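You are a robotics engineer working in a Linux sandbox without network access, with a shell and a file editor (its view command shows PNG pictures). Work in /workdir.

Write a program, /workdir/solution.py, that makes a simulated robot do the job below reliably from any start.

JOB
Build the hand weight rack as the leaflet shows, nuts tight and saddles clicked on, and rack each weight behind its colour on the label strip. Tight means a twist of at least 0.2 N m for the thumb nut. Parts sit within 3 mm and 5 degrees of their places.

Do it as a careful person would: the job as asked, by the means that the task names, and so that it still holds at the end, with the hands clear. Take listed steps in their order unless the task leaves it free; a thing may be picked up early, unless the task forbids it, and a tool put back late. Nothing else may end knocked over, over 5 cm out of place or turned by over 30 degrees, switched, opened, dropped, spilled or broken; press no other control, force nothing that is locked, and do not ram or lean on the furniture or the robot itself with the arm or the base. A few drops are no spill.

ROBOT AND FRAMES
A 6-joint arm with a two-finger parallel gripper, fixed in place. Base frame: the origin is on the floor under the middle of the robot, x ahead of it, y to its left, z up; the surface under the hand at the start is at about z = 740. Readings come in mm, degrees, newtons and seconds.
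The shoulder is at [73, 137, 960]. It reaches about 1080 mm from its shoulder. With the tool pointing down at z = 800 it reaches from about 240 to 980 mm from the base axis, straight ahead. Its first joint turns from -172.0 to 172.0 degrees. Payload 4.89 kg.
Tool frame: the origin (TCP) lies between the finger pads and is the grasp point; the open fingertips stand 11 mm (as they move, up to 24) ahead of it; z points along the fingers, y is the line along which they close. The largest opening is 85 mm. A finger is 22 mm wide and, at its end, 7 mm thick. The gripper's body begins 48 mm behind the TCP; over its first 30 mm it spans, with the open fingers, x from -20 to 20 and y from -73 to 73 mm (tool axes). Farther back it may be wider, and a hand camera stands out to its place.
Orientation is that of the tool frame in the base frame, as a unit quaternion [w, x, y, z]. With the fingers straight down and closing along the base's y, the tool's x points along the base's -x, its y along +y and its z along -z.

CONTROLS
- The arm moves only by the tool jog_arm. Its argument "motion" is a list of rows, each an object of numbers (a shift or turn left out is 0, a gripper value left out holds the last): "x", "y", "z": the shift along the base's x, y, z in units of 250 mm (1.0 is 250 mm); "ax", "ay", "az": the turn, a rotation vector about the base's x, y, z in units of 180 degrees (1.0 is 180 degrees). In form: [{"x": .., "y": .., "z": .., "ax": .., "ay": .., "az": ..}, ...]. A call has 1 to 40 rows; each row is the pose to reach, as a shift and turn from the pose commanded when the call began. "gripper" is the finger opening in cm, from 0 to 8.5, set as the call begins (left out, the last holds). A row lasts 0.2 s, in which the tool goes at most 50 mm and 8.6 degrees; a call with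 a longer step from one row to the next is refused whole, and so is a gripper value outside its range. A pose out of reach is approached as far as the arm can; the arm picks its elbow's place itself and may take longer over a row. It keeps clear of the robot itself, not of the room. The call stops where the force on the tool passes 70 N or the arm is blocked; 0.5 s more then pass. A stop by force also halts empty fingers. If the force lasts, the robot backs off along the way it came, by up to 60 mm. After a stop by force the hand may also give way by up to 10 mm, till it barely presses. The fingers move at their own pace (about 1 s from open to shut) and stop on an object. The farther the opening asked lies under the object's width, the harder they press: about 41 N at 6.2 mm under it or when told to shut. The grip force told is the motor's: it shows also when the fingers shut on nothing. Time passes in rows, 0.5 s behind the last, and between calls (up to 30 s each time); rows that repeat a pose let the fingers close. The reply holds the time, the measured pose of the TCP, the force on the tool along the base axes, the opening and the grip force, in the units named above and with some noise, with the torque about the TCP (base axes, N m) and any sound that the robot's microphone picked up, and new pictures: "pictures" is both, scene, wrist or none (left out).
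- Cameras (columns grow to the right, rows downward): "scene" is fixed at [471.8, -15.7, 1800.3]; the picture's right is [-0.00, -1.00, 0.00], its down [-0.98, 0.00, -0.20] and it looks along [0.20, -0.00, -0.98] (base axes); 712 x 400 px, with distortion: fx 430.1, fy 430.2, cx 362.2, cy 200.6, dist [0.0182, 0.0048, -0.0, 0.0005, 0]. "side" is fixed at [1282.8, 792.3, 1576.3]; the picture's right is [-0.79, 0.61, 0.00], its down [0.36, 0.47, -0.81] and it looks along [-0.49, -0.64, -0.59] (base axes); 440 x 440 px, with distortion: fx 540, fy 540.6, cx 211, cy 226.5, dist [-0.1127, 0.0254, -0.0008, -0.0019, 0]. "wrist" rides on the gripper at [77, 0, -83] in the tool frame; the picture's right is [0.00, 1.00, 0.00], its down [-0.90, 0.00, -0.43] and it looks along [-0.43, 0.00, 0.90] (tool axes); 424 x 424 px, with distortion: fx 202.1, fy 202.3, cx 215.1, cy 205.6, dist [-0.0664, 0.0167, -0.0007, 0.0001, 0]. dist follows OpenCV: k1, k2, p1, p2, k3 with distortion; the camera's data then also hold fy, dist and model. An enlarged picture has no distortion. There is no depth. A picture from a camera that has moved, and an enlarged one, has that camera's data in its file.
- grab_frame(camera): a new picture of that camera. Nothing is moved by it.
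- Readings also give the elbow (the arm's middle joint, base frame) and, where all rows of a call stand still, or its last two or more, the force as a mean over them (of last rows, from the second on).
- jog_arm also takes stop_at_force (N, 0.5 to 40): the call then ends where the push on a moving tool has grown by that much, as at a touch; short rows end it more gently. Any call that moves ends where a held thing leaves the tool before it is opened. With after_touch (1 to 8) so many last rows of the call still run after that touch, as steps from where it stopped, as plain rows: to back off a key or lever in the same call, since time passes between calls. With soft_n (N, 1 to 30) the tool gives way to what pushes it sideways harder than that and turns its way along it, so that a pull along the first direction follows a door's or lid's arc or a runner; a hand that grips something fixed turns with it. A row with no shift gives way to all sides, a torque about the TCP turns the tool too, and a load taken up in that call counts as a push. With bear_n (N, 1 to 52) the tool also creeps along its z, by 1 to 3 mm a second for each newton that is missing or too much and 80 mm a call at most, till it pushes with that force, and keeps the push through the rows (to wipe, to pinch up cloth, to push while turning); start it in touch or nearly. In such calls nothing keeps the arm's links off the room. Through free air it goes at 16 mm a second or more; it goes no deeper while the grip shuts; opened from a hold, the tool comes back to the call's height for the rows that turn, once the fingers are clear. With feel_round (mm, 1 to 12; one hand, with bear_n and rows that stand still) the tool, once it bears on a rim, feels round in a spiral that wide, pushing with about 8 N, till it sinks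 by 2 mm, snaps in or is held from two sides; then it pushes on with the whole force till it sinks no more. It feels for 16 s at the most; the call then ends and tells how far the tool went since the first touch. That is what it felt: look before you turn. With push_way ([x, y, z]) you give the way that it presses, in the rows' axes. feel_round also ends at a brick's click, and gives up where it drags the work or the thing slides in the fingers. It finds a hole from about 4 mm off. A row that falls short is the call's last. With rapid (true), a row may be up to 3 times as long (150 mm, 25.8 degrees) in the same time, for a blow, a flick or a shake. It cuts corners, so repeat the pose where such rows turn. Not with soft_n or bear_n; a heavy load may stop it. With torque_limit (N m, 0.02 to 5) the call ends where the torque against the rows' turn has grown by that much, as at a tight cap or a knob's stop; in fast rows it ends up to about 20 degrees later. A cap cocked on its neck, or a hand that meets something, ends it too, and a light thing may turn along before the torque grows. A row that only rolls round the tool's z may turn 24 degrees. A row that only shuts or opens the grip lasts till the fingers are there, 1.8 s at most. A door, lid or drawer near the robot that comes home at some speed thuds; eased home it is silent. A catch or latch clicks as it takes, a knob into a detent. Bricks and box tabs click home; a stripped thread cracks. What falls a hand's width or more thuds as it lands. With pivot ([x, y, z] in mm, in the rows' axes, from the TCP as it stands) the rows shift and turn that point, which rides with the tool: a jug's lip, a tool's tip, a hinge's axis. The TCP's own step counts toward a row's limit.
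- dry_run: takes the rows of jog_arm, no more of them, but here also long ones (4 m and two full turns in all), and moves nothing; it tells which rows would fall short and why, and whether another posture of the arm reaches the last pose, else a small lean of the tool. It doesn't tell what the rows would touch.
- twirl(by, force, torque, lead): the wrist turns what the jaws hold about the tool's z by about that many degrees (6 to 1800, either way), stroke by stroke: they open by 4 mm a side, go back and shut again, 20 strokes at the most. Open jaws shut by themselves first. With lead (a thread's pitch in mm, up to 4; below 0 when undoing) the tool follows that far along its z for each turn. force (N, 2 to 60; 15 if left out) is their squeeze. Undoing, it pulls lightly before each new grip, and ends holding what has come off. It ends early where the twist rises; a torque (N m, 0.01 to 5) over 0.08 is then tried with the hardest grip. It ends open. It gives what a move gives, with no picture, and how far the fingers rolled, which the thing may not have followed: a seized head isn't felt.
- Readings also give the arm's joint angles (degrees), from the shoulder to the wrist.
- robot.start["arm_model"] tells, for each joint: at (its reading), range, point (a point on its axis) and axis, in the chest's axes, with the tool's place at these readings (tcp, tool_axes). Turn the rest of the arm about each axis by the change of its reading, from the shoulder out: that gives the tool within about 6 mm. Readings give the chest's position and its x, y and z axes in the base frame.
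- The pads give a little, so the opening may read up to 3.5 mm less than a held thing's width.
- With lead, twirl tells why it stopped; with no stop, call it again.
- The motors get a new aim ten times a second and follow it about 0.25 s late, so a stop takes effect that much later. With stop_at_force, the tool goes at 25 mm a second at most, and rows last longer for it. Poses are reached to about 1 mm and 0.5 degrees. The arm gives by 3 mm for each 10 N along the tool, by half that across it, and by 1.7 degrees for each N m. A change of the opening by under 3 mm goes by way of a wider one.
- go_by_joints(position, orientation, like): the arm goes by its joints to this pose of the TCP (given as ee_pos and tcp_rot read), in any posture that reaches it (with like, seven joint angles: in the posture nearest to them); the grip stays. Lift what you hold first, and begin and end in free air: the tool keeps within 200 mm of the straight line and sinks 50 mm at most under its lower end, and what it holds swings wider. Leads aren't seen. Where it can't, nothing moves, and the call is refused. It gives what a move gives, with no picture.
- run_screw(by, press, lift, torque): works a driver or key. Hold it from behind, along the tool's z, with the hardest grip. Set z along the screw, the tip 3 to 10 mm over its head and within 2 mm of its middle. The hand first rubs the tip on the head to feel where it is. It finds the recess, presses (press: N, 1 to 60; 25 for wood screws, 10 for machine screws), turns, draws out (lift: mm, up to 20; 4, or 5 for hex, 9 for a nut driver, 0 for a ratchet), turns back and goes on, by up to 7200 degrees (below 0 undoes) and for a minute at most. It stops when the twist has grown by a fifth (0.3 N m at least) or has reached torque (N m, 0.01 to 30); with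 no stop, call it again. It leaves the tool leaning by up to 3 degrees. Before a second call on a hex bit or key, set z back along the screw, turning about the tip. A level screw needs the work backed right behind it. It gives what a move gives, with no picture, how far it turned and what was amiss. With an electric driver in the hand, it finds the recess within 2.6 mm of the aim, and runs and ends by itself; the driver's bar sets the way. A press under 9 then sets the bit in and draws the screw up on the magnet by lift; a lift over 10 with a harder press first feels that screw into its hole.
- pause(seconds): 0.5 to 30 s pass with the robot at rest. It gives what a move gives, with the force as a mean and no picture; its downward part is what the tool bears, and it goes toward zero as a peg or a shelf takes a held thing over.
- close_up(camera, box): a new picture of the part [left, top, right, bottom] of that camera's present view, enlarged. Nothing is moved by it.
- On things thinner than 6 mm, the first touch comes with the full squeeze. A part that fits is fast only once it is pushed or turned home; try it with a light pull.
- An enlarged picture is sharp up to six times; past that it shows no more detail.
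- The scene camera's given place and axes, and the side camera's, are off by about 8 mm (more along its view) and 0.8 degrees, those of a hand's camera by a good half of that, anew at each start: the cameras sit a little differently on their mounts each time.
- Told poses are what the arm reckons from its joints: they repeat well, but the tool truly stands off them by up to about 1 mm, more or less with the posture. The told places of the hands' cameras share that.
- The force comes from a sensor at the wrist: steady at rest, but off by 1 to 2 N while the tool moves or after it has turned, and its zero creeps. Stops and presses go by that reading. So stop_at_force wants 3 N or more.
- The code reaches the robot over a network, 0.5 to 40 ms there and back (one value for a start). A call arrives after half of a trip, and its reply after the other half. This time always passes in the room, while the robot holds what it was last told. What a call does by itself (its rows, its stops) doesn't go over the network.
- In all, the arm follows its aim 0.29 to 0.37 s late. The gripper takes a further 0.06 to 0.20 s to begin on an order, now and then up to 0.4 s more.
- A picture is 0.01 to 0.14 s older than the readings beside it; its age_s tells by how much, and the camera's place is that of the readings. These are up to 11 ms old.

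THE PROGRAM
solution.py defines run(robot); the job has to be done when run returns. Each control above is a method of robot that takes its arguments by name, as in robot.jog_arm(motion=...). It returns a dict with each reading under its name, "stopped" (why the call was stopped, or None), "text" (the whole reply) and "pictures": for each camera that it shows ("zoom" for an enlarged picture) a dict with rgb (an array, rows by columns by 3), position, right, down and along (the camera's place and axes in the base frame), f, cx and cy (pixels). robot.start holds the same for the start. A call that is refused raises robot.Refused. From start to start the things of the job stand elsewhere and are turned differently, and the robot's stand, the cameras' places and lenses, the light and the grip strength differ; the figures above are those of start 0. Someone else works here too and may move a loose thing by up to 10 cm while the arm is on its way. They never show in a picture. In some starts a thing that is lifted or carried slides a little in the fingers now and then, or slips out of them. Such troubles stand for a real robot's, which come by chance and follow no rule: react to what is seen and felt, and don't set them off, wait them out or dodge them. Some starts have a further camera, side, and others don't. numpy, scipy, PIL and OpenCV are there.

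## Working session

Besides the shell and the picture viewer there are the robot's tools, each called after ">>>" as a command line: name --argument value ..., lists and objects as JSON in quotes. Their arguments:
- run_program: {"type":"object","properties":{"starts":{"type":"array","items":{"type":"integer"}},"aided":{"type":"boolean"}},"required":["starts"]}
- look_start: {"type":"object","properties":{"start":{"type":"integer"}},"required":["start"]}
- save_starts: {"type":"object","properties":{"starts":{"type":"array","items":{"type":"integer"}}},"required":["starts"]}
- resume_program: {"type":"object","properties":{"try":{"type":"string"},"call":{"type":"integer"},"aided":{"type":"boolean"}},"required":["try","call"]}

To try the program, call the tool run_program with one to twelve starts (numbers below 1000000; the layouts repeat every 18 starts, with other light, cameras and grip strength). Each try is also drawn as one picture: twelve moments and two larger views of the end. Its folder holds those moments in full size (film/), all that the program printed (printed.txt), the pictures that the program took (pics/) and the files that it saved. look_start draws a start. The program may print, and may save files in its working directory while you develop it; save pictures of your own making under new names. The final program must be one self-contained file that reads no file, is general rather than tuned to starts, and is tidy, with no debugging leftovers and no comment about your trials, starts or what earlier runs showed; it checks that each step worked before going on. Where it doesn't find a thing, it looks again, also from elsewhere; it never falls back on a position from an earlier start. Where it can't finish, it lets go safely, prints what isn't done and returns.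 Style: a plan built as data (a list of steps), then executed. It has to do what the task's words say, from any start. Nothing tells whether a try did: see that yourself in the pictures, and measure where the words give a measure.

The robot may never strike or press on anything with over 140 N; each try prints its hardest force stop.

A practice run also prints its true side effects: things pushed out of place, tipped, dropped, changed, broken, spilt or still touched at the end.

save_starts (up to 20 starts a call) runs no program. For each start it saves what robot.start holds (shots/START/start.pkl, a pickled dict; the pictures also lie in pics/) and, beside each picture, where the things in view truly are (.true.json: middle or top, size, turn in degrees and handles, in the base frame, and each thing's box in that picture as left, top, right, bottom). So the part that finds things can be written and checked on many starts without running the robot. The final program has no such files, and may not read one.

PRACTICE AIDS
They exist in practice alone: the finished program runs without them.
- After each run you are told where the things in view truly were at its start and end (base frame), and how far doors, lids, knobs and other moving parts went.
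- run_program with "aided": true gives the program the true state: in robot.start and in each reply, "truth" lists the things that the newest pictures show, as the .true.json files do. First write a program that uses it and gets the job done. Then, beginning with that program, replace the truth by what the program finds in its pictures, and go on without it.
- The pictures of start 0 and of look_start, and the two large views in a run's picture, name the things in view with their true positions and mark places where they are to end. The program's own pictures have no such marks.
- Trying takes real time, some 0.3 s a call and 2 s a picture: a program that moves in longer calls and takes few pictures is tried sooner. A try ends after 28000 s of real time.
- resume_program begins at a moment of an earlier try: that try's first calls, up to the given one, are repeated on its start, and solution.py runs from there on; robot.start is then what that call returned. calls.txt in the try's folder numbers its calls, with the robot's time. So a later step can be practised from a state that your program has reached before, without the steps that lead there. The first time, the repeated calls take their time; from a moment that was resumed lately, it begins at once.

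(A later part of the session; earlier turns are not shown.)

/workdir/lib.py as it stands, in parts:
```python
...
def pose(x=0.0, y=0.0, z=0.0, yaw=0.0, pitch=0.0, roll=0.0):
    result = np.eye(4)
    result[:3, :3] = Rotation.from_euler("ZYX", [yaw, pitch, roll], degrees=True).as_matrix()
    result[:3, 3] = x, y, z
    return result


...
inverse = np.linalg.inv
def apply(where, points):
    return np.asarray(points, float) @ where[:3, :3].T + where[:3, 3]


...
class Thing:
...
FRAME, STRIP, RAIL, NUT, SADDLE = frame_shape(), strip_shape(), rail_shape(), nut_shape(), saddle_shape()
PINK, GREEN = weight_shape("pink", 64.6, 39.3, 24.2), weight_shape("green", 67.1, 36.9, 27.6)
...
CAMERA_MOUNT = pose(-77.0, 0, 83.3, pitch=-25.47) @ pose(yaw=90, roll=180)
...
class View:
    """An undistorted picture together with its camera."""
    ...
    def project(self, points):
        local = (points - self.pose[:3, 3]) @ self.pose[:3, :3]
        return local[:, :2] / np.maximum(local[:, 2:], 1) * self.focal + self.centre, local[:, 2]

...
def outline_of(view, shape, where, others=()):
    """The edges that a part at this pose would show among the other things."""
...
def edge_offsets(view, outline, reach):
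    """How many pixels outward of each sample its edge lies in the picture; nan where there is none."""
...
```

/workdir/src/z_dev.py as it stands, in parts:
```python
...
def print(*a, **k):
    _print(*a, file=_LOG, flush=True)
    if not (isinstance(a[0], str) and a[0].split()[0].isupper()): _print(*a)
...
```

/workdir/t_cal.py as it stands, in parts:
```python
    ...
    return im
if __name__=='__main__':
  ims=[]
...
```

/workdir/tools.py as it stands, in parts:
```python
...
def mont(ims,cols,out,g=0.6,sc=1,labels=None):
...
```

```bash
cd /workdir && cat src/e_bench.py src/f_build.py src/z_dev.py; cat tools.py
```

```text
# ------------------------------------------------------------------ what lies where

TABLE_HEIGHT = 740.0            # roughly; the calibration measures it

# Hand poses over the frame, in axes whose y points away from the robot.
CALIBRATION_POSES = [pose(0, 20, 270, 90), pose(-80, 0, 190, 90, roll=-22), pose(80, 0, 190, 90, roll=22),
                     pose(0, -90, 200, 90, -22), pose(90, 0, 140, 180), pose(-110, 0, 230, 180),
                     pose(-90, 0, 140, 0), pose(110, 0, 230, 0)]

# Spots of the table to look over, in the same axes.
SURVEY_SPOTS = [(0, -170), (330, -190), (330, 30), (-350, -170), (-370, 60),
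                (0, -320), (0, 20), (560, -80), (-580, -80), (330, -380), (-350, -380)]


class Bench:
    """Keeps track of the frame, the parts built on to it and the loose ones."""

    def __init__(self, arm):
        self.arm = arm
        self.table = TABLE_HEIGHT
        self.frame = None
        self.built = []         # things with their poses in the frame's axes
        self.loose = []
        self.held = None        # a thing with its pose in the hand's axes

    @property
    def facing(self):
        """The frame's pose, turned so that y points away from the robot."""
        away = self.frame[:2, 1] @ (self.frame[:2, 3] - self.arm.axis)
        return self.frame if away > 0 else self.frame @ pose(yaw=180)

    def on_frame(self, without=None):
        return [Thing(part.shape, self.frame @ part.pose) for part in self.built if part is not without]

    def in_hand(self):
        return [Thing(self.held.shape, self.arm.pose @ self.held.pose)] if self.held else []

    def things(self, without=None):
        """All that stands on the table."""
        loose = [thing for thing in self.loose if thing is not without]
        return [Thing(FRAME, self.frame)] + self.on_frame(without) + loose

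    def look_over(self, point, height=340.0):
        """A wide view of the table round a point, leaning out to it where it is far."""
        offset = point[:2] - self.arm.axis
        far = np.linalg.norm(offset)
        near = np.clip(far, 330, 790)
        x, y = self.arm.axis + offset * near / far
        lean = np.degrees(np.arctan2(near - far, height))
        target = pose(x, y, self.table + height, np.degrees(np.arctan2(offset[1], offset[0])), lean)
        if self.held and self.held.shape in (STRIP, RAIL):
            target = at_height(shifted(self.arm.pose, *(target[:2, 3] - self.arm.pose[:2, 3])), target[2, 3])
        if self.arm.pose[2, 3] < target[2, 3] - 100:
            self.arm.move(at_height(self.arm.pose, max(self.arm.pose[2, 3], self.table + 170)))
        self.arm.move(target)
        return self.arm.look(apply(self.arm.pose, block((-115, 5), (-55, 55), (-17,))), 0)

    def find_frame(self):
        """Finds the frame roughly: with the scene camera, or else with the hand's from several places."""
        ahead = np.r_[self.arm.axis + [550, 0], 0]
        for bearing in (None, 0, -40, 40, -80, 80):
            views = [(self.arm.look(camera="scene"), ahead, 700)]
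            if bearing is not None:
                spot = apply(pose(*self.arm.axis, yaw=bearing), [650, 0, 0])
                views.append((self.look_over(spot, 420), spot, 400))
            for view, centre, radius in views:
                for guess in search(view, FRAME, centre, radius, self.table, least=0.5)[:1]:
                    if self.spot_frame(guess[:3, 3]):
                        return
        raise Trouble("the frame is nowhere to be seen")

    def spot_frame(self, point):
        view = self.look_over(point, 400)
        for guess in search(view, FRAME, point, 150, self.table, least=0.5):
            self.frame = fit(view, FRAME, guess, reach=12).pose
            return True
        return False

    def calibrate_camera(self):
        """Finds how the wrist camera sits, and with that the frame's pose and the table's height."""
        for _ in range(3):
            self.find_frame()
            wide, close = [], []
            facing = self.facing
            for station in CALIBRATION_POSES:
                self.arm.move(facing @ station)
                wide.append(self.arm.look())
                corners = [apply(facing, block((x,), (y - 35, y + 35), (20, 70)))
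                           for x, y in product((-SIDE_X, SIDE_X), (-50, 50))]
                corners = [corner for corner in corners if wide[-1].shows(corner).all()]
                close += [self.arm.look(corner, 18) for corner in corners[:1] + corners[1:][-1:]]
            results = []
            for turn in (0, 180):
                correction, frame = calibrate(wide, facing @ pose(yaw=turn), np.eye(4), 14)
                correction, frame = calibrate(close, frame, correction, 8)
                matches = [agreement(view, FRAME, frame) for view in close]
                results.append((np.percentile(matches, 25), correction, frame))
            match, correction, frame = max(results, key=lambda result: result[0])
            if match > 0.55:
                self.arm.correction, self.frame, self.table = correction, frame, frame[2, 3]
                return
        raise Trouble("the pictures of the frame do not agree")

    def examine(self, shape, guess, freedom=LEVEL, reach=6.0, without=None):
        """The part at about this pose, measured in an enlarged picture."""
        view = self.arm.look(apply(guess, shape.points))
        others = self.things(without) + self.in_hand()
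        thing = fit(view, shape, guess, freedom, reach, others)
        if shape is NUT:
            turned = [fit(view, shape, thing.pose @ pose(yaw=turn), freedom, 2, others) for turn in (24, 48)]
            thing = max([thing] + turned, key=lambda each: each.match)
            thing.match = min(thing.match, agreement(view, NUT, thing.pose, others, "brass"))
        return thing

    def count(self, shape):
        return sum(thing.shape is shape for thing in self.loose)

    def survey(self, wanted, near=None):
        """Looks over the table, spot by spot, until it knows of so many loose parts of each shape."""
        spots = [apply(self.facing, (x, y, 0)) for x, y in SURVEY_SPOTS]
        if near is not None:
            spots = [near] + sorted(spots, key=lambda spot: np.linalg.norm(spot - near))
        for spot in spots:
            missing = [shape for shape, number in wanted.items() if self.count(shape) < number]
            if not missing:
                return
            view = self.look_over(spot)
            for shape in missing:
                for guess in search(view, shape, spot, 300, self.table):
                    middle = apply(guess, [shape.middle])
                    if any(box_distance(middle, thing.pose, thing.shape.boxes)[0] < 4 for thing in self.things()):
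                        continue
                    rough = fit(view, shape, guess, others=self.things())
                    if rough.match > 0.4 and view.shows(apply(rough.pose, shape.points)).mean() > 0.9:
                        thing = self.examine(shape, rough.pose, reach=4)
                        if thing.match > 0.6:
                            self.loose.append(thing)

    def measure_frame(self):
        """Measures the frame finely from above each of its ends."""
        facing = self.facing
        yaw = 0 if abs(wrap(yaw_of(self.arm.pose) - yaw_of(facing))) < 90 else 180
        stations = [facing @ pose(x, 0, 150, yaw) @ pose(70) for x in (-SIDE_X, SIDE_X)]
        stations.sort(key=lambda station: distance(station, self.arm.pose))
        self.arm.move(at_height(self.arm.pose, stations[0][2, 3]))
        ends, places = [], []
        for station in stations:
            self.arm.move(station)
            x = np.sign(apply(inverse(self.frame), station[:3, 3])[0]) * SIDE_X
            view = self.arm.look(apply(self.frame, block((x,), (-85, 85), (BEAM_TOP,))), 6)
            seen = fit(view, FRAME, self.frame, LEVEL, 5, self.on_frame() + self.loose + self.in_hand())
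            if seen.match < 0.55:
                raise Trouble("the frame is not where it was")
            ends.append(np.array([x, 15, 0]))
            places.append(apply(seen.pose, ends[-1]))
        along = (places[1] - places[0]) * np.sign(ends[1][0])
        self.frame = pose(*np.mean(places, axis=0), np.degrees(np.arctan2(along[1], along[0]))) @ pose(y=-15)


# ------------------------------------------------------------------ building

@dataclass
class Grasp:
    hand: np.ndarray            # the hand's pose in the part's axes
    width: float
    cost: float = 0.0
    opening: float = 0.0


@dataclass(eq=False)
class Step:
    title: str
    shape: Shape
    place: np.ndarray           # in the frame's axes
    entry: float                # how far above its place the part first meets the rack
    fasten: object              # the Builder's method that takes it from there


def grasps_of(shape):
    def grasp(width, tip, yaw, cost=0.0, x=0.0):
        return Grasp(pose(x, 0, tip + fingertip(width), yaw), width, cost)

    if shape is NUT:
        return [grasp(27, 3, yaw) for yaw in range(0, 360, 36)]
    if shape is SADDLE:
        return [grasp(33, 3, 0), grasp(33, 3, 180), grasp(52, 10, 90, 3), grasp(52, 10, 270, 3)]
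    if shape in (STRIP, RAIL):
        return [grasp(shape.size[1], 2.5, yaw, abs(x) / 4, x) for yaw in (0, 180) for x in (0, -12, 12)]
    return [grasp(23, shape.middle[2] - 16, yaw) for yaw in (0, 180)]


def hand_points(gap):
    return np.vstack([block(*(np.linspace(a, b, 4) for a, b in box.T)) for box in hand_boxes(gap)])


class Builder:
    def __init__(self, robot):
        self.arm = Arm(robot)
        self.bench = Bench(self.arm)

    def clearance(self, points, without=None):
        return min(box_distance(points, thing.pose, thing.shape.boxes).min() for thing in self.bench.things(without))

    def goals(self, step):
        return [self.bench.frame @ step.place @ pose(yaw=turn) for turn in np.arange(0, 360, step.shape.symmetry)]

    def strain(self, hand):
        angle = abs(self.arm.wrist_angle(hand)[0])
        return angle / 100 + 100 * (angle > 160)

    def best_grasp(self, thing, step):
        rated = []
        for grasp in grasps_of(thing.shape):
            hand = thing.pose @ grasp.hand
            room = self.clearance(apply(hand, hand_points(grasp.width)), thing)
            grasp.opening = grasp.width + np.clip(room, 4, 16)
            grasp.cost += self.strain(hand) + max(0, 7 - room) * 2
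            grasp.cost += min(self.strain(goal @ grasp.hand) for goal in self.goals(step))
            rated.append(grasp)
        return min(rated, key=lambda grasp: grasp.cost)

    def travel(self, target, height):
        arm = self.arm
        z = self.bench.table + height
        if arm.pose[2, 3] < z - 1:
            arm.move(at_height(arm.pose, z))
        arm.move(at_height(target, max(z, target[2, 3])))
        if target[2, 3] < z:
            arm.move(target)

    def fetch(self, step):
        arm, bench = self.arm, self.bench
        bench.survey({step.shape: 1})
        things = [thing for thing in bench.loose if thing.shape is step.shape]
        thing = min(things, key=lambda each: self.best_grasp(each, step).cost + arm.radius(each.pose) / 300)
        grasp = self.best_grasp(thing, step)
        self.travel(at_height(thing.pose @ grasp.hand, bench.table + 125), 160)
        arm.grip(grasp.width + 30)
        seen = bench.examine(thing.shape, thing.pose, without=thing)
        if seen.match < 0.55:
            bench.loose.remove(thing)
            raise Trouble("not there")
        thing.pose = seen.pose
        grasp = self.best_grasp(thing, step)
        hand = thing.pose @ grasp.hand
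        arm.grip(grasp.opening)
        arm.settle(shifted(hand, z=45), 0.5, 0.4)
        if arm.feel(hand, 6):
            raise Trouble("touch")
        arm.settle(hand, 0.3, 0.3)
        arm.grip(SHUT)
        bench.loose.remove(thing)
        bench.held = Thing(thing.shape, inverse(grasp.hand))
        self.grasp = grasp

    def align(self, step):
        arm, bench = self.arm, self.bench
        goal = min(self.goals(step), key=lambda goal: self.strain(goal @ self.grasp.hand)
                   + angle_between(goal @ self.grasp.hand, arm.pose) / 200)
        self.travel(shifted(goal @ self.grasp.hand, z=step.entry + 6), self.grasp.hand[2, 3] + (135 if step.shape in (PINK, GREEN) else 98))
        for _ in range(2):
            view = arm.look(np.vstack([apply(arm.pose @ bench.held.pose, step.shape.points), apply(goal, step.shape.points)]), 6)
            seen = fit(view, step.shape, arm.pose @ bench.held.pose, spread(3, 1, 1, 0.3, 2, 1), 3)
            bench.held.pose = inverse(arm.pose) @ seen.pose
            arm.settle(shifted(goal, z=step.entry + 3) @ inverse(bench.held.pose))
        return goal @ inverse(bench.held.pose)

    def lay(self, home):
        self.arm.feel(shifted(home, z=-2), 6, 2)
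        print('LAY', self.arm.pose[:3, 3] - home[:3, 3])

    def click(self, home):
        self.lay(home)
        self.arm.jog([self.arm.pose] * 8, bear_n=30)
        print('CLICK', self.arm.pose[:3, 3] - home[:3, 3])

    def screw(self, home):
        self.lay(home)
        for _ in range(5):
            reply = self.arm.note(self.arm.robot.twirl(by=1800, lead=THREAD_PITCH, torque=0.4))
            print('SCREW', self.arm.pose[:3, 3] - home[:3, 3])
            if reply["stopped"]:
                break

    def do(self, step):
        arm, bench = self.arm, self.bench
        if step.shape in (STRIP, RAIL, NUT):
            bench.measure_frame()
        self.fetch(step)
        step.fasten(self, self.align(step))
        arm.grip(self.grasp.width + 12)
        bench.held = None
        arm.move(shifted(arm.pose, z=70))
        seen = bench.examine(step.shape, bench.frame @ step.place, FREE, 3)
        print('PLACED', step.title, seen.match, (inverse(bench.frame @ step.place) @ seen.pose)[:3, 3], turn_between(bench.frame @ step.place, seen.pose))
        bench.built.append(Thing(step.shape, step.place))


def make_plan():
    """The leaflet's steps, with the place of each part in the frame's axes."""
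    rail_top = BEAM_TOP + RAIL_HEIGHT
    rails = list(zip(("front", "back"), RAIL_Y))
    plan = [Step("label strip", STRIP, pose(0, STRIP_Y, BAR_TOP), 11, Builder.lay)]
    plan += [Step(f"{name} rail", RAIL, pose(0, y, BEAM_TOP), STUD_TOP - BEAM_TOP, Builder.lay) for name, y in rails]
    plan += [Step(f"nut on the {name} rail", NUT, pose(x, y, rail_top), STUD_TOP - rail_top, Builder.screw)
             for (name, y), x in zip(rails, (-SIDE_X, SIDE_X))]
    plan += [Step(f"saddle {k + 1} on the {name} rail", SADDLE, pose(x, y, rail_top - SKIRT), 8, Builder.click)
             for name, y in rails for k, x in enumerate(PEG_X)]
    plan += [Step(f"{shape.name} in place {k + 1}", shape,
                  pose(x, np.mean(RAIL_Y), rail_top - SKIRT + SADDLE_FLOOR, 90), 13, Builder.lay)
             for k, (x, shape) in enumerate(zip(PEG_X, (PINK, PINK, GREEN, GREEN)))]
    return plan


def run(robot):
    plan = make_plan()
    builder = Builder(robot)
    builder.bench.calibrate_camera()
    builder.bench.survey({step.shape: sum(other.shape is step.shape for other in plan) for step in plan})
    for step in plan:
        builder.do(step)


# ---- development hooks
import pickle, time, traceback
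np.set_printoptions(precision=2, suppress=True, linewidth=200)
_LOG = open('log.txt', 'w'); _print = print; _N = [0]; _VIEWS = []
def print(*a, **k):
    _print(*a, file=_LOG, flush=True)
    if not (isinstance(a[0], str) and a[0].split()[0].isupper()): _print(*a)
class _Spy:
    def __init__(s, r): s._r = r; s.start = r.start; s.Refused = r.Refused
    def __getattr__(s, name):
        def call(**k):
            r = getattr(s._r, name)(**k); _N[0] += 1
            skip = ('time_s', 'ee_pos', 'tcp_rot', 'contact_force', 'ft_torque', 'finger_gap', 'gripper_force', 'joint', 'elbow', 'chest', 'mean force')
            extra = [l for l in r['text'].split('\n') if not l.startswith(skip)]
            o = {a: (round(b, 2) if isinstance(b, float) else b) for a, b in k.items() if a != 'motion'}
            if 'ee_pos' in r and (o or extra or r['stopped']):
                print('CALL', _N[0], name, o, 't', r['time_s'], r['ee_pos'], 'F', r['contact_force'], 'M', r['ft_torque'], 'gap', r['finger_gap'], r['gripper_force'], r['stopped'] or '', extra or '')
            elif name == 'dry_run': print('DRY', _N[0], r['text'])
            s.truth = r.get('truth')
            return r
        return call
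_look = Arm.look
def _dlook(self, *a, **k):
    v = _look(self, *a, **k); v.n = _N[0]; v.fits = []
    _VIEWS.append(dict(n=v.n, png=cv2.imencode('.png', v.rgb.astype(np.uint8))[1], told=v.told, pose=v.pose.copy(), f=v.focal, c=v.centre, gap=v.gap, fits=v.fits, truth=self.robot.truth))
    return v
Arm.look = _dlook
_fit = fit
def fit(view, shape, guess, freedom=LEVEL, reach=5.0, others=()):
    t = _fit(view, shape, guess, freedom, reach, others); d = inverse(guess) @ t.pose
    who = [f.name for f in traceback.extract_stack()[-4:-1]]
    print('FIT', view.n, who[-2], who[-1], shape.name, '%.2f' % t.match, d[:3, 3], turn_between(np.eye(4), d))
    view.fits.append(dict(shape=shape.name, guess=guess.copy(), pose=t.pose.copy(), match=t.match, freedom=freedom, reach=reach, who=who, others=[(o.shape.name, o.pose.copy()) for o in others]))
    return t
_do = Builder.do
def _ddo(self, step):
    b = self.bench
    print('STEP', step.title, 'call', _N[0], 'frame', b.frame[:3, 3], '%.2f' % yaw_of(b.frame), 'cpu %.0f' % time.process_time())
    pickle.dump(dict(title=step.title, frame=b.frame, table=b.table, corr=self.arm.correction, drift=self.arm.drift, lenses=self.arm.lenses, axis=self.arm.axis,
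                     built=[(t.shape.name, t.pose) for t in b.built], loose=[(t.shape.name, t.pose) for t in b.loose]), open('state_%d.pkl' % _N[0], 'wb')) if False else None
    return _do(self, step)
Builder.do = _ddo
_run = run
def run(robot):
    try: _run(_Spy(robot))
    except Exception: print('crash', traceback.format_exc()[-900:])
    finally: pickle.dump(_VIEWS, open('views.pkl', 'wb'))
import cv2,numpy as np
def mont(ims,cols,out,g=0.6,sc=1,labels=None):
    L=[]
    for k,im in enumerate(ims):
        im=(255*(im[...,::-1]/255.)**g).astype(np.uint8) if im.ndim==3 else cv2.cvtColor(im.astype(np.uint8),cv2.COLOR_GRAY2BGR)
        im=np.ascontiguousarray(im)
        if sc!=1: im=cv2.resize(im,None,fx=sc,fy=sc,interpolation=cv2.INTER_AREA if sc<1 else cv2.INTER_CUBIC)
        cv2.putText(im,str(labels[k] if labels is not None else k),(3,12),0,.45,(0,255,255),1); L.append(im)
    h=max(i.shape[0] for i in L); w=max(i.shape[1] for i in L)
    M=np.zeros((-(-len(L)//cols)*h,cols*w,3),np.uint8)
    for k,i in enumerate(L): M[k//cols*h:k//cols*h+i.shape[0],k%cols*w:k%cols*w+i.shape[1]]=i
    cv2.imwrite(out,M)
```

```bash
cd /workdir && ls runs runs/006_start12 v && cat runs/006_start12/log.txt | cut -c1-260 | tail -120
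```

```text
runs:
002_start0
003_start12
004_start12
005_start0
005_start114
005_start133
005_start19
005_start38
005_start57
005_start76
005_start95
006_start12

runs/006_start12:
calls.txt
film
film.png
log.txt
pics
printed.txt
solution.py
views.pkl

v:
a.png
b.png
m0.png
m1.png
m2.png
FIT 89 fetch examine label strip 0.90 [-0.6 -0.2 -0. ] [-0.   -0.   -0.06]
CALL 90 jog_arm {'gripper': 4.0} t 100.0 [538.1, -1.2, 864.9] F [1.9, -0.4, 1.4] M [0.11, 0.26, 0.01] gap 40.2 0.0  
CALL 96 jog_arm {'stop_at_force': 6} t 109.1 [538.6, 0.1, 766.9] F [0.1, 0.4, 0.7] M [-0.04, 0.02, 0.01] gap 40.2 0.0  
CALL 101 jog_arm {'gripper': 0.0} t 115.1 [537.5, -0.3, 766.8] F [0.3, 0.3, 0.0] M [-0.04, 0.04, 0.0] gap 24.1 32.3  
FIT 105 do align label strip 1.00 [-2.4   0.23 -2.91] [ 0.02  0.44 -0.25]
FIT 111 do align label strip 0.99 [-0.2  -0.06 -0.29] [-0.02 -0.16  0.01]
CALL 117 jog_arm {'stop_at_force': 6} t 133.3 [573.6, -228.0, 795.0] F [0.3, -0.3, -0.1] M [-0.05, 0.09, 0.02] gap 24.1 32.9 stopped in row 7: the force on the tool changed by as much as was asked; the commanded pose now lies on the row's line, as far along as
LAY [ 0.64 -0.24  7.66]
CALL 118 jog_arm {'gripper': 3.6} t 134.4 [573.6, -228.0, 795.0] F [-0.1, -0.2, -0.1] M [0.03, -0.01, 0.02] gap 36.0 0.0  
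FIT 120 do examine label strip 0.95 [-0.12  0.02  6.12] [-0.3   1.06 -0.32]
PLACED label strip 0.9495412844036697 [-0.12  0.02  6.12] [ 1.   -0.46 -0.32]
STEP front rail call 120 frame [ 628.63 -271.22  740.19] -130.57 cpu 20
FIT 123 do measure_frame frame 0.88 [ 0.17  0.22 -0.  ] [-0.    0.   -0.13]
FIT 125 do measure_frame frame 0.91 [ 0.38 -0.78 -0.  ] [-0.    0.   -0.16]
CALL 129 jog_arm {'gripper': 5.5} t 147.4 [508.9, -130.4, 865.1] F [-0.2, 0.1, -0.2] M [-0.03, -0.04, 0.01] gap 55.3 0.1  
FIT 130 fetch examine rail 0.92 [ 0.86  0.09 -0.  ] [ 0.    0.   -0.02]
CALL 131 jog_arm {'gripper': 4.1} t 148.9 [508.9, -130.4, 865.1] F [-0.2, 0.3, -0.2] M [-0.06, -0.04, 0.02] gap 41.3 0.1  
CALL 133 jog_arm {'stop_at_force': 6} t 153.5 [509.7, -129.1, 766.4] F [0.0, 0.2, 0.0] M [-0.03, -0.01, 0.0] gap 41.3 0.0  
CALL 139 jog_arm {'gripper': 0.0} t 160.7 [509.8, -129.2, 766.3] F [0.0, -0.4, -0.4] M [0.08, -0.02, 0.06] gap 25.2 32.5  
FIT 143 do align rail 0.93 [-0.99  0.01 -0.73] [ 0.36 -0.14 -0.08]
FIT 149 do align rail 0.92 [0.   0.07 0.03] [ 0.22  0.05 -0.01]
CALL 155 jog_arm {'stop_at_force': 6} t 180.9 [603.1, -248.6, 817.8] F [0.3, 0.3, 2.1] M [-0.01, 0.1, 0.02] gap 24.8 33.1  
LAY [ 0.57 -0.12  0.47]
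CALL 156 jog_arm {'gripper': 3.7} t 182.6 [603.0, -248.6, 817.8] F [-0.2, -0.2, 0.2] M [0.04, -0.04, 0.01] gap 37.4 0.1  
FIT 158 do examine rail 0.91 [-0.1   0.34  0.68] [-0.39  0.1  -0.06]
PLACED front rail 0.909375 [-0.1   0.34  0.68] [ 0.33  0.24 -0.06]
STEP back rail call 158 frame [ 628.24 -271.31  740.18] -130.56 cpu 21
FIT 161 do measure_frame frame 0.86 [-0.01  0.25 -0.  ] [-0.    0.   -0.17]
FIT 163 do measure_frame frame 0.88 [ 0.02 -0.73 -0.  ] [-0.    0.   -0.25]
CALL 167 jog_arm {'gripper': 5.5} t 195.7 [554.8, -164.3, 865.0] F [-0.2, 0.0, 0.6] M [-0.01, -0.04, 0.01] gap 55.6 0.0  
FIT 168 fetch examine rail 0.92 [ 0.86  0.12 -0.  ] [0.   0.   0.01]
CALL 169 jog_arm {'gripper': 2.9} t 197.1 [554.8, -164.3, 865.0] F [-0.3, 0.1, 0.1] M [-0.02, -0.05, 0.01] gap 29.7 0.1  
CALL 174 jog_arm {'stop_at_force': 6} t 205.1 [555.1, -163.5, 766.5] F [0.1, 0.0, 0.0] M [0.0, 0.01, 0.01] gap 29.7 0.1  
CALL 180 jog_arm {'gripper': 0.0} t 212.0 [554.9, -163.6, 766.5] F [-0.3, -0.1, 0.0] M [-0.02, -0.03, 0.02] gap 24.8 32.6  
FIT 184 do align rail 0.92 [-1.38  0.04  0.21] [ 0.35 -0.17 -0.05]
FIT 190 do align rail 0.96 [-0.01  0.03 -0.04] [ 0.21 -0.01 -0.01]
CALL 196 jog_arm {'stop_at_force': 6} t 232.8 [681.5, -315.6, 816.8] F [0.3, -0.5, -2.1] M [0.03, 0.01, 0.01] gap 24.8 32.4 stopped in row 19: the force on the tool changed by as much as was asked; the commanded pose now lies on the row's line, as far along as
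LAY [0.15 0.36 0.28]
CALL 197 jog_arm {'gripper': 3.7} t 234.1 [681.5, -315.6, 816.8] F [-0.2, 0.2, 0.1] M [-0.03, -0.03, 0.02] gap 37.4 0.1  
FIT 199 do examine rail 0.94 [ 0.04 -0.44  0.63] [-1.02  0.1  -0.08]
PLACED back rail 0.9444444444444444 [ 0.04 -0.44  0.63] [ 0.74  0.7  -0.08]
STEP nut on the front rail call 199 frame [ 628.12 -271.27  740.18] -130.60 cpu 22
FIT 202 do measure_frame frame 0.85 [-0.07  0.73  0.  ] [-0.    0.   -0.12]
FIT 204 do measure_frame frame 0.81 [-0.18  0.11 -0.  ] [-0.  -0.  -0.1]
CALL 208 jog_arm {'gripper': 5.7} t 246.6 [693.3, 20.4, 865.6] F [-0.1, 0.3, -0.2] M [-0.03, -0.02, 0.02] gap 57.7 0.0  
FIT 209 fetch examine thumb nut 0.99 [-0.3   0.53  0.  ] [-0.    0.   -0.25]
FIT 209 fetch examine thumb nut 0.99 [-0. -0.  0.] [ -0.     0.   -23.98]
FIT 209 fetch examine thumb nut 0.99 [-0. -0.  0.] [ 0.    0.   23.98]
CALL 210 jog_arm {'gripper': 4.07} t 248.2 [693.3, 20.4, 865.6] F [-0.1, 0.3, 0.1] M [-0.04, -0.02, 0.02] gap 40.2 0.1  
CALL 216 jog_arm {'stop_at_force': 6} t 257.3 [692.9, 21.7, 765.8] F [0.4, 0.3, 0.6] M [-0.06, 0.06, 0.01] gap 40.2 0.2  
CALL 221 jog_arm {'gripper': 0.0} t 263.1 [692.8, 20.9, 766.6] F [-0.3, 0.2, 0.1] M [-0.04, -0.05, 0.0] gap 25.5 33.5  
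FIT 225 do align thumb nut 0.90 [0.11 0.05 0.32] [-0.66  0.   -0.05]
FIT 231 do align thumb nut 0.90 [-0.01 -0.11  0.1 ] [-0.2  -0.17 -0.14]
CALL 237 jog_arm {'stop_at_force': 6} t 282.0 [713.7, -118.9, 840.0] F [0.1, 0.4, 1.1] M [-0.01, 0.06, 0.02] gap 25.5 33.1 stopped in row 8: the force on the tool changed by as much as was asked; the commanded pose now lies on the row's line, as far along as t
LAY [-0.05  0.19  8.49]
CALL 238 twirl {'by': 1800, 'lead': 1.25, 'torque': 0.4} t 350.9 [714.1, -118.7, 836.1] F [-3.1, 0.8, -1.7] M [-0.22, -0.45, 0.03] gap 38.5 0.1  ['fingers rolled: 1050.0', 'strokes: 7']
SCREW [0.35 0.39 4.59]
CALL 239 twirl {'by': 1800, 'lead': 1.25, 'torque': 0.4} t 417.2 [713.8, -118.9, 834.4] F [-3.3, 1.0, -1.7] M [-0.26, -0.49, 0.02] gap 38.5 0.1  ['fingers rolled: 900.0', 'strokes: 6']
SCREW [0.05 0.19 2.89]
CALL 240 twirl {'by': 1800, 'lead': 1.25, 'torque': 0.4} t 463.2 [714.2, -118.9, 833.3] F [1.7, -0.7, 2.2] M [0.18, 0.26, 0.01] gap 38.8 0.0 the twist at the wrist rose to the torque asked for ['fingers rolled: 236.0', 'strokes: 5', 'stopped: the twist at the 
SCREW [0.45 0.19 1.79]
CALL 241 jog_arm {'gripper': 3.9} t 464.1 [714.2, -118.9, 833.3] F [2.0, -0.7, 2.4] M [0.19, 0.3, 0.01] gap 38.8 0.0  
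FIT 243 do examine thumb nut 0.97 [ 0.27 -0.15  2.03] [  0.39  -0.76 -29.08]
FIT 243 do examine thumb nut 0.97 [-0.06 -0.03 -0.14] [ -0.06  -0.03 -24.19]
FIT 243 do examine thumb nut 0.97 [-0.06 -0.01 -0.14] [-0.08  0.01 23.76]
PLACED nut on the front rail 0.9738562091503268 [ 0.21 -0.18  1.89] [ -0.81   0.26 -29.27]
STEP nut on the back rail call 243 frame [ 628.48 -271.44  740.18] -130.61 cpu 24
FIT 246 do measure_frame frame 0.95 [-0.29 -0.49 -0.  ] [ 0.   0.  -0.1]
FIT 248 do measure_frame frame 0.83 [-0.03  0.21  0.  ] [-0.    0.   -0.08]
CALL 252 jog_arm {'gripper': 5.7} t 478.5 [748.2, -51.1, 865.3] F [-1.3, 0.9, -0.4] M [-0.18, -0.21, 0.02] gap 56.7 0.0  
FIT 253 fetch examine thumb nut 0.96 [-0.54  0.41  0.  ] [0.   0.   0.03]
FIT 253 fetch examine thumb nut 0.96 [-0. -0.  0.] [  0.     0.   -23.99]
FIT 253 fetch examine thumb nut 0.96 [ 0. -0.  0.] [ 0.   -0.   23.97]
CALL 254 jog_arm {'gripper': 4.22} t 480.2 [748.2, -51.1, 865.3] F [-1.1, 0.8, -0.4] M [-0.16, -0.17, 0.03] gap 42.7 0.0  
CALL 258 jog_arm {'stop_at_force': 6} t 487.1 [747.5, -50.4, 767.4] F [0.2, -0.1, 0.3] M [0.01, 0.03, 0.01] gap 42.7 0.0  
CALL 259 jog_arm {'gripper': 0.0} t 488.6 [747.5, -50.4, 767.4] F [0.2, 0.0, 0.5] M [-0.01, 0.03, 0.01] gap 25.5 32.6  
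FIT 263 do align thumb nut 1.00 [-0.02  0.21 -0.24] [ 0.64  0.13 -0.13]
FIT 269 do align thumb nut 1.00 [0.01 0.04 0.04] [ 0.08 -0.03  0.04]
CALL 275 jog_arm {'stop_at_force': 6} t 507.5 [569.0, -447.6, 840.6] F [0.6, 0.2, 0.8] M [0.0, 0.03, 0.04] gap 25.5 33.0 stopped in row 8: the force on the tool changed by as much as was asked; the commanded pose now lies on the row's line, as far along as the
LAY [ 0.02 -0.02  8.43]
CALL 276 twirl {'by': 1800, 'lead': 1.25, 'torque': 0.4} t 575.2 [568.6, -447.1, 837.1] F [-1.7, 0.4, -1.1] M [-0.12, -0.25, 0.02] gap 38.8 0.0  ['fingers rolled: 1050.0', 'strokes: 7']
SCREW [-0.38  0.48  4.93]
CALL 277 twirl {'by': 1800, 'lead': 1.25, 'torque': 0.4} t 639.3 [568.8, -447.2, 835.3] F [-2.0, 0.7, -1.2] M [-0.17, -0.28, 0.02] gap 38.8 0.0  ['fingers rolled: 900.0', 'strokes: 6']
SCREW [-0.18  0.38  3.13]
CALL 278 twirl {'by': 1800, 'lead': 1.25, 'torque': 0.4} t 677.3 [569.3, -447.7, 834.8] F [0.0, -0.5, 0.1] M [0.08, 0.0, 0.02] gap 38.8 0.0 the twist at the wrist rose to the torque asked for ['fingers rolled: 250.0', 'strokes: 4', 'stopped: the twist at the w
SCREW [ 0.32 -0.12  2.63]
CALL 279 jog_arm {'gripper': 3.9} t 678.2 [569.3, -447.7, 834.9] F [0.2, -0.1, 0.0] M [0.0, 0.02, 0.02] gap 38.8 0.2  
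FIT 281 do examine thumb nut 0.62 [ 0.15 -0.73  1.39] [ -0.48  -0.12 -15.71]
FIT 281 do examine thumb nut 0.61 [ 0.6  -1.8   1.97] [-2.86 -3.04 -2.09]
FIT 281 do examine thumb nut 0.98 [-0.07  0.01 -0.15] [-0.08  0.37  9.57]
PLACED nut on the back rail 0.976878612716763 [ 0.09 -0.77  1.24] [ 0.8   0.2  41.86]
STEP saddle 1 on the front rail call 281 frame [ 628.47 -271.27  740.18] -130.58 cpu 25
CALL 284 jog_arm {'gripper': 6.3} t 684.9 [315.7, -270.3, 865.8] F [0.2, -0.5, 0.6] M [0.07, 0.03, 0.03] gap 62.6 0.1  
FIT 285 fetch examine saddle 0.95 [-0.07  0.37 -0.02] [ 0.   -0.   -0.05]
CALL 286 jog_arm {'gripper': 4.03} t 686.5 [315.7, -270.3, 865.8] F [0.0, -0.5, 0.7] M [0.06, 0.0, 0.02] gap 40.9 0.1  
CALL 288 jog_arm {'stop_at_force': 6} t 691.1 [316.2, -270.6, 766.6] F [-0.1, -0.2, 0.2] M [0.03, -0.02, 0.0] gap 40.9 0.0  
CALL 294 jog_arm {'gripper': 0.0} t 698.2 [316.4, -270.8, 766.8] F [-0.1, 0.2, 0.0] M [-0.02, 0.0, -0.02] gap 33.2 32.5  
FIT 298 do align saddle 0.83 [-0.36 -0.08 -1.04] [0.   0.5  0.22]
FIT 304 do align saddle 0.81 [-0.01 -0.01 -0.01] [0.   0.01 0.01]
CALL 310 jog_arm {'stop_at_force': 6} t 718.0 [672.6, -166.7, 826.1] F [-1.0, -1.1, 0.6] M [0.26, -0.13, 0.02] gap 33.2 33.0 stopped in row 8: the force on the tool changed by as much as was asked; the commanded pose now lies on the row's line, as far along as
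LAY [0.18 0.7  0.63]
CALL 311 jog_arm {'bear_n': 30} t 720.3 [672.6, -166.7, 826.0] F [-7.1, 3.3, 29.5] M [0.2, 0.15, 0.0] gap 33.2 32.8  
CLICK [0.18 0.7  0.53]
CALL 312 jog_arm {'gripper': 4.5} t 722.4 [672.7, -166.7, 826.0] F [-0.4, -0.1, 0.3] M [0.03, -0.06, 0.0] gap 45.1 0.1  
crash Traceback (most recent call last):
  File "solution.py", line 1031, in run
    try: _run(_Spy(robot))
         ~~~~^^^^^^^^^^^^^
  File "solution.py", line 984, in run
    builder.do(step)
    ~~~~~~~~~~^^^^^^
  File "solution.py", line 1027, in _ddo
    return _do(self, step)
  File "solution.py", line 956, in do
    arm.move(shifted(arm.pose, z=70))
    ~~~~~~~~^^^^^^^^^^^^^^^^^^^^^^^^^
  File "solution.py", line 621, in move
    raise Trouble("the arm fell short of its aim")
<run_path>.Trouble: the arm fell short of its aim
```

View /workdir/start0/pics/000_side.png

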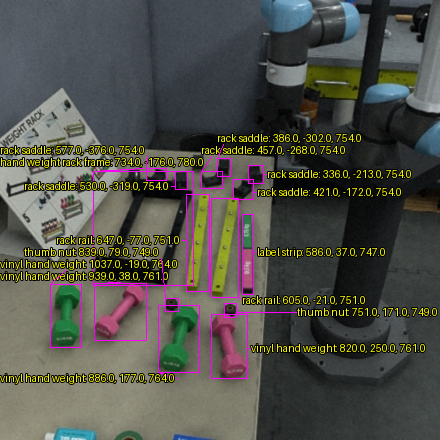

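```bash
cd /workdir && cat > dv.py <<'EOF'
import pickle,sys,cv2,numpy as np
import lib
from lib import *
from tools import mont
np.set_printoptions(precision=2, suppress=True, linewidth=200)
SH={s.name:s for s in (FRAME,STRIP,RAIL,NUT,SADDLE,PINK,GREEN)}
def load(run):
    out={}
    for d in pickle.load(open(f'runs/{run}/views.pkl','rb')):
        v=View.__new__(View); v.rgb=cv2.imdecode(d['png'],1).astype(np.float32); v.size=np.array(v.rgb.shape[1::-1])
        v.focal=d['f']; v.centre=d['c']; v.told=d['told']; v.pose=d['pose']; v.gap=d['gap']; v.hand=None if v.gap is None else v.told@inverse(CAMERA_MOUNT)
        v.fits=d['fits']; v.truth=d['truth']; v.n=d['n']; out[d['n']]=v
    return out
def oth(f): return [Thing(SH[n],p) for n,p in f['others'] if n in SH]
def draw(v,items=None,sc=2,g=0.6,win=3):
    im=(255*(v.rgb/255)**g).astype(np.uint8); im=cv2.resize(im,None,fx=sc,fy=sc,interpolation=cv2.INTER_CUBIC)
    if items is None: items=[(SH[f['shape']],f['pose'],oth(f)) for f in v.fits if f['shape'] in SH]
    for sh,p,o in items:
        ol=outline_of(v,sh,p,o)
        if not len(ol.points): continue
        off=edge_offsets(v,ol,win)
        for px,e in zip(ol.pixels,off):
            c=(255,0,0) if not np.isfinite(e) else (0,255,255) if abs(e)<1 else (255,0,255)
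            cv2.circle(im,tuple(np.round(((px+.5)*sc-.5)*16).astype(int)),12,c,-1,cv2.LINE_AA,4)
    return im
if __name__=='__main__':
    V=load(sys.argv[1]); ns=[int(a) for a in sys.argv[2].split(',')]
    sc=float(sys.argv[3]) if len(sys.argv)>3 else 1.5
    cols=int(sys.argv[4]) if len(sys.argv)>4 else min(len(ns),2 if len(ns)<=4 else 3)
    mont([draw(V[n],[] if len(sys.argv)>5 else None,sc=sc) for n in ns],cols,'v/a.png',1,1,ns)
EOF
python3 dv.py 006_start12 89,105,111,120 1.6; grep -n "CALL 117" runs/006_start12/log.txt; grep -n "CALL 31[0-3]" runs/006_start12/log.txt; tail -5 runs/006_start12/calls.txt
```

```text
56:CALL 117 jog_arm {'stop_at_force': 6} t 133.3 [573.6, -228.0, 795.0] F [0.3, -0.3, -0.1] M [-0.05, 0.09, 0.02] gap 24.1 32.9 stopped in row 7: the force on the tool changed by as much as was asked; the commanded pose now lies on the row's line, as far along as the tool got ["stopped in row 7: the force on the tool changed by as much as was asked; the commanded pose now lies on the row's line, as far along as the tool got"]
149:CALL 310 jog_arm {'stop_at_force': 6} t 718.0 [672.6, -166.7, 826.1] F [-1.0, -1.1, 0.6] M [0.26, -0.13, 0.02] gap 33.2 33.0 stopped in row 8: the force on the tool changed by as much as was asked; the commanded pose now lies on the row's line, as far along as the tool got ['heard: snap', "stopped in row 8: the force on the tool changed by as much as was asked; the commanded pose now lies on the row's line, as far along as the tool got"]
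151:CALL 311 jog_arm {'bear_n': 30} t 720.3 [672.6, -166.7, 826.0] F [-7.1, 3.3, 29.5] M [0.2, 0.15, 0.0] gap 33.2 32.8  
153:CALL 312 jog_arm {'gripper': 4.5} t 722.4 [672.7, -166.7, 826.0] F [-0.4, -0.1, 0.3] M [0.03, -0.06, 0.0] gap 45.1 0.1  
309 715.7 s jog_arm
310 718.0 s jog_arm
311 720.3 s jog_arm
312 722.4 s jog_arm
313 723.8 s jog_arm
```

View /workdir/v/a.png

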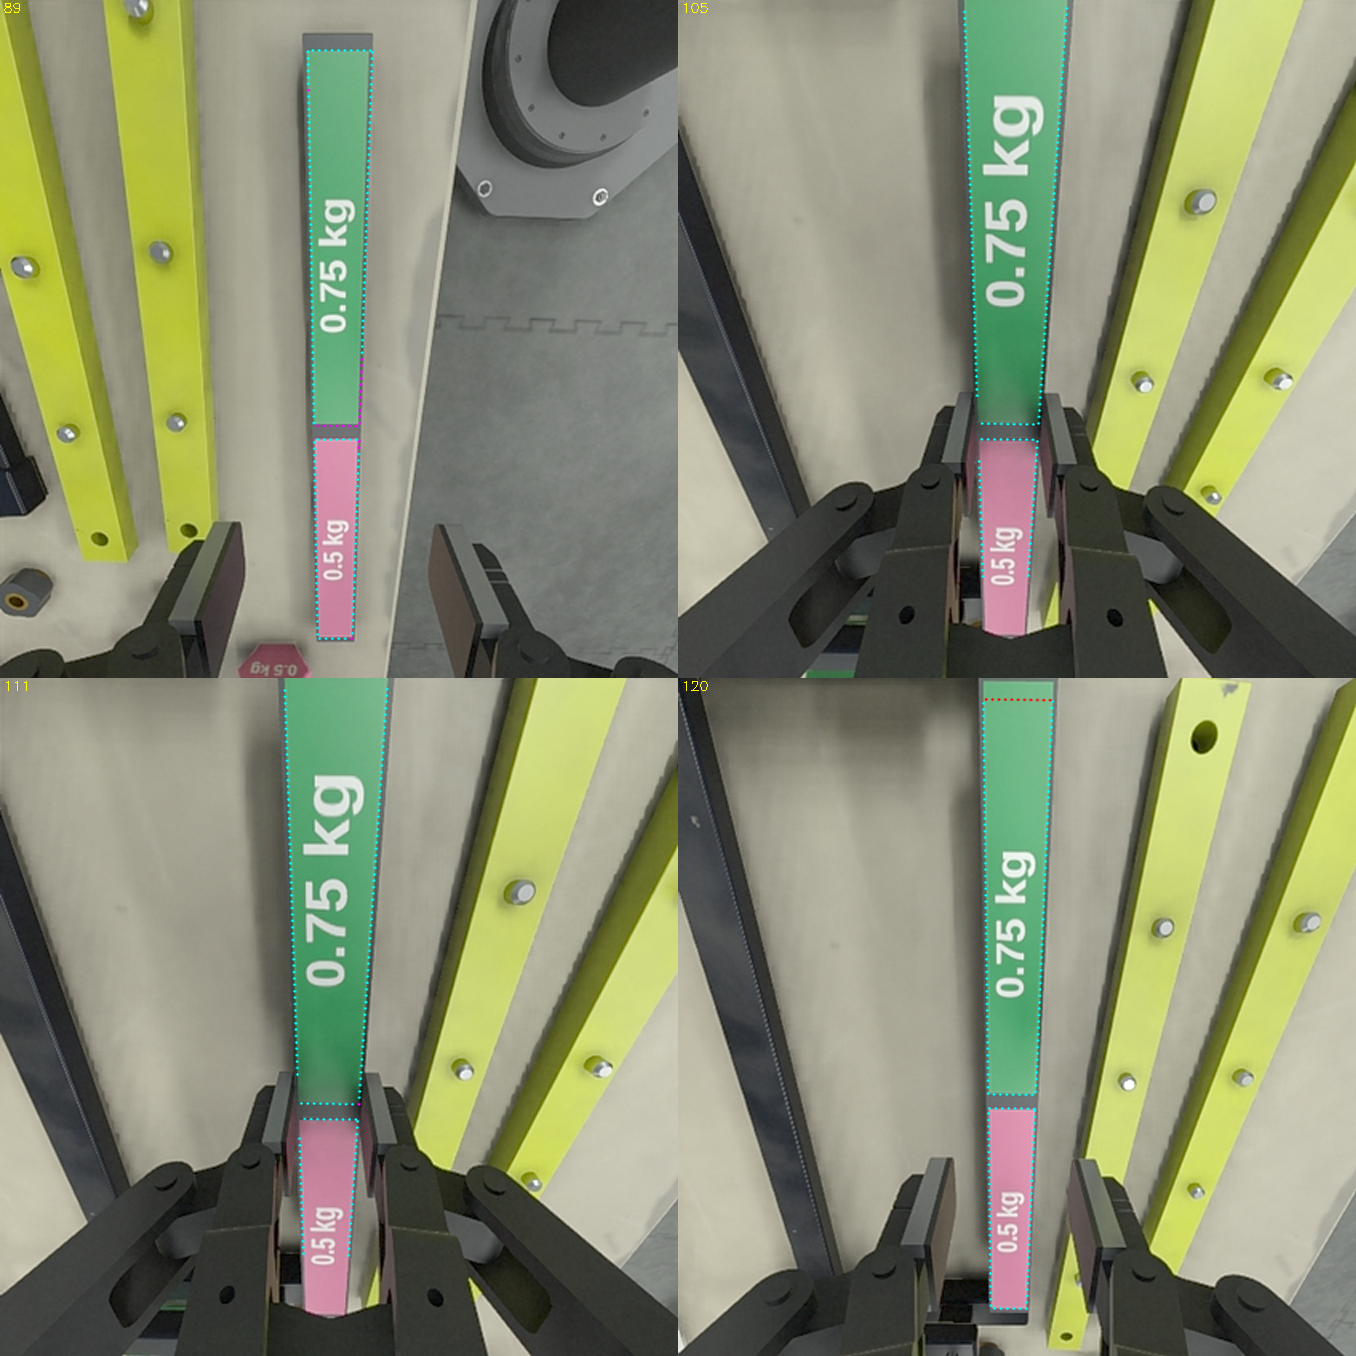

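```bash
cd /workdir
ls shots/0 shots/0/pics; python3 - <<'EOF'
import json,glob,numpy as np
from lib import *
np.set_printoptions(precision=0, suppress=True, linewidth=200)
d=json.load(open(glob.glob('shots/0/pics/*scene.true.json')[0]))
print(type(d), (d if isinstance(d,list) else list(d.items()))[:3])
for s in range(18):
    T={}
    for f in glob.glob(f'shots/{s}/pics/*.true.json'):
        d=json.load(open(f)); d=d if isinstance(d,list) else d['things']
        for t in d: T[(t['name'],tuple(t.get('middle',t.get('top'))))]=t
    print(s,sorted({k[0] for k in T}))
EOF
```

```text
shots/0:
pics
start.pkl

shots/0/pics:
000_scene.json
000_scene.png
000_scene.true.json
000_side.json
000_side.png
000_side.true.json
000_wrist.json
000_wrist.png
000_wrist.true.json
<class 'dict'> [('time_s', 0.0), ('things', [{'name': 'hand weight rack frame', 'centre': [734.0, -176.0, 780.0], 'size': [372.0, 170.0, 80.0], 'yaw': -135.0, 'tilt': 0, 'foot_top_z': [740.0, 820.0], 'box': [353, 105, 514, 258]}, {'name': 'rack rail', 'centre': [647.0, -77.0, 751.0], 'size': [376.0, 25.0, 23.0], 'yaw': -132.0, 'tilt': 0, 'foot_top_z': [740.0, 763.0], 'box': [331, 164, 454, 271]}, {'name': 'rack rail', 'centre': [605.0, -21.0, 751.0], 'size': [376.0, 25.0, 23.0], 'yaw': -135.0, 'tilt': 0, 'foot_top_z': [740.0, 763.0], 'box': [311, 177, 428, 289]}, {'name': 'label strip', 'centre': [586.0, 37.0, 747.0], 'size': [290.0, 24.0, 14.0], 'yaw': -131.0, 'tilt': 0, 'foot_top_z': [740.0, 754.0], 'box': [312, 208, 394, 283]}, {'name': 'vinyl hand weight', 'centre': [939.0, 38.0, 761.0], 'size': [49.0, 130.0, 42.0], 'yaw': -64.0, 'tilt': 0, 'foot_top_z': [740.0, 782.0], 'box': [325, 78, 364, 130]}, {'name': 'vinyl hand weight', 'centre': [820.0, 250.0, 761.0], 'size': [49.0, 130.0, 42.0], 'yaw': -28.0, 'tilt':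 0, 'foot_top_z': [740.0, 782.0], 'box': [233, 131, 287, 168]}, {'name': 'vinyl hand weight', 'centre': [1037.0, -19.0, 764.0], 'size': [55.0, 135.0, 48.0], 'yaw': -29.0, 'tilt': 0, 'foot_top_z': [740.0, 788.0], 'box': [339, 49, 393, 89]}, {'name': 'vinyl hand weight', 'centre': [886.0, 177.0, 764.0], 'size': [55.0, 135.0, 48.0], 'yaw': -48.0, 'tilt': 0, 'foot_top_z': [740.0, 788.0], 'box': [265, 98, 314, 149]}, {'name': 'thumb nut', 'centre': [751.0, 171.0, 749.0], 'size': [27.0, 26.0, 18.0], 'yaw': -132.0, 'tilt': 0, 'foot_top_z': [740.0, 758.0], 'box': [285, 171, 297, 183]}, {'name': 'rack saddle', 'centre': [421.0, -172.0, 754.0], 'size': [52.0, 33.0, 28.0], 'yaw': -162.0, 'tilt': 0, 'foot_top_z': [740.0, 768.0], 'box': [432, 298, 445, 324]}, {'name': 'rack saddle', 'centre': [457.0, -268.0, 754.0], 'size': [52.0, 33.0, 28.0], 'yaw': 163.0, 'tilt': 0, 'foot_top_z': [740.0, 768.0], 'box': [463, 282, 485, 308]}, {'name': 'rack saddle', 'centre': [530.0, -319.0, 754.0], 'size': [52.0, 33.0, 28.0], 'yaw': 55.0, 'tilt': 0, 'foot_top_z': [740.0, 768.0], 'box': [479, 251, 508, 275]}, {'name': 'rack saddle', 'centre': [577.0, -376.0, 754.0], 'size': [52.0, 33.0, 28.0], 'yaw': -153.0, 'tilt': 0, 'foot_top_z': [740.0, 768.0], 'box': [503, 230, 530, 257]}, {'name': 'thumb nut', 'centre': [839.0, 79.0, 749.0], 'size': [27.0, 26.0, 18.0], 'yaw': -150.0, 'tilt': 0, 'foot_top_z': [740.0, 758.0], 'box': [322, 136, 334, 149]}, {'name': 'rack saddle', 'centre': [336.0, -213.0, 754.0], 'size': [52.0, 33.0, 28.0], 'yaw': -121.0, 'tilt': 0, 'foot_top_z': [740.0, 768.0], 'box': [439, 336, 468, 363]}, {'name': 'rack saddle', 'centre': [386.0, -302.0, 754.0], 'size': [52.0, 33.0, 28.0], 'yaw': -135.0, 'tilt': 0, 'foot_top_z': [740.0, 768.0], 'box': [476, 313, 506, 341]}])]Traceback (most recent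 call last):
  File "<stdin>", line 10, in <module>
TypeError: 'NoneType' object is not iterable
```

```bash
cd /workdir && cat > t_lay.py <<'EOF'
import json,glob,pickle,numpy as np,cv2
from lib import *
from tools import mont
ims=[]
for s in range(18):
    st=pickle.load(open(f'shots/{s}/start.pkl','rb')); p=st['pictures']['scene']
    T=json.load(open(f'shots/{s}/pics/000_scene.true.json'))['things']
    f=[t for t in T if 'frame' in t['name']][0]; F=pose(*f['centre'][:2],740,f['yaw'])
    if F[:2,1]@(F[:2,3]-[60,0])<0: F=F@pose(yaw=180)
    v=View(p); c=3.0
    xs,ys=np.meshgrid(np.arange(-640,520,c),np.arange(380,-380,-c))
    px=v.project(apply(F,np.c_[xs.ravel(),ys.ravel(),np.zeros(xs.size)]))[0].reshape(*xs.shape,2).astype(np.float32)
    im=cv2.remap(v.rgb,px,None,cv2.INTER_CUBIC).clip(0,255)
    for y in (100,): cv2.line(im,(0,int((380-y)/c)),(30,int((380-y)/c)),(255,0,0),1)
    ims.append(im*min(2,170/np.percentile(im,80))); ims[-1]=ims[-1].clip(0,255)
mont(ims,4,'v/a.png',0.8)
EOF
python3 t_lay.py
```

```text
(no output)
```

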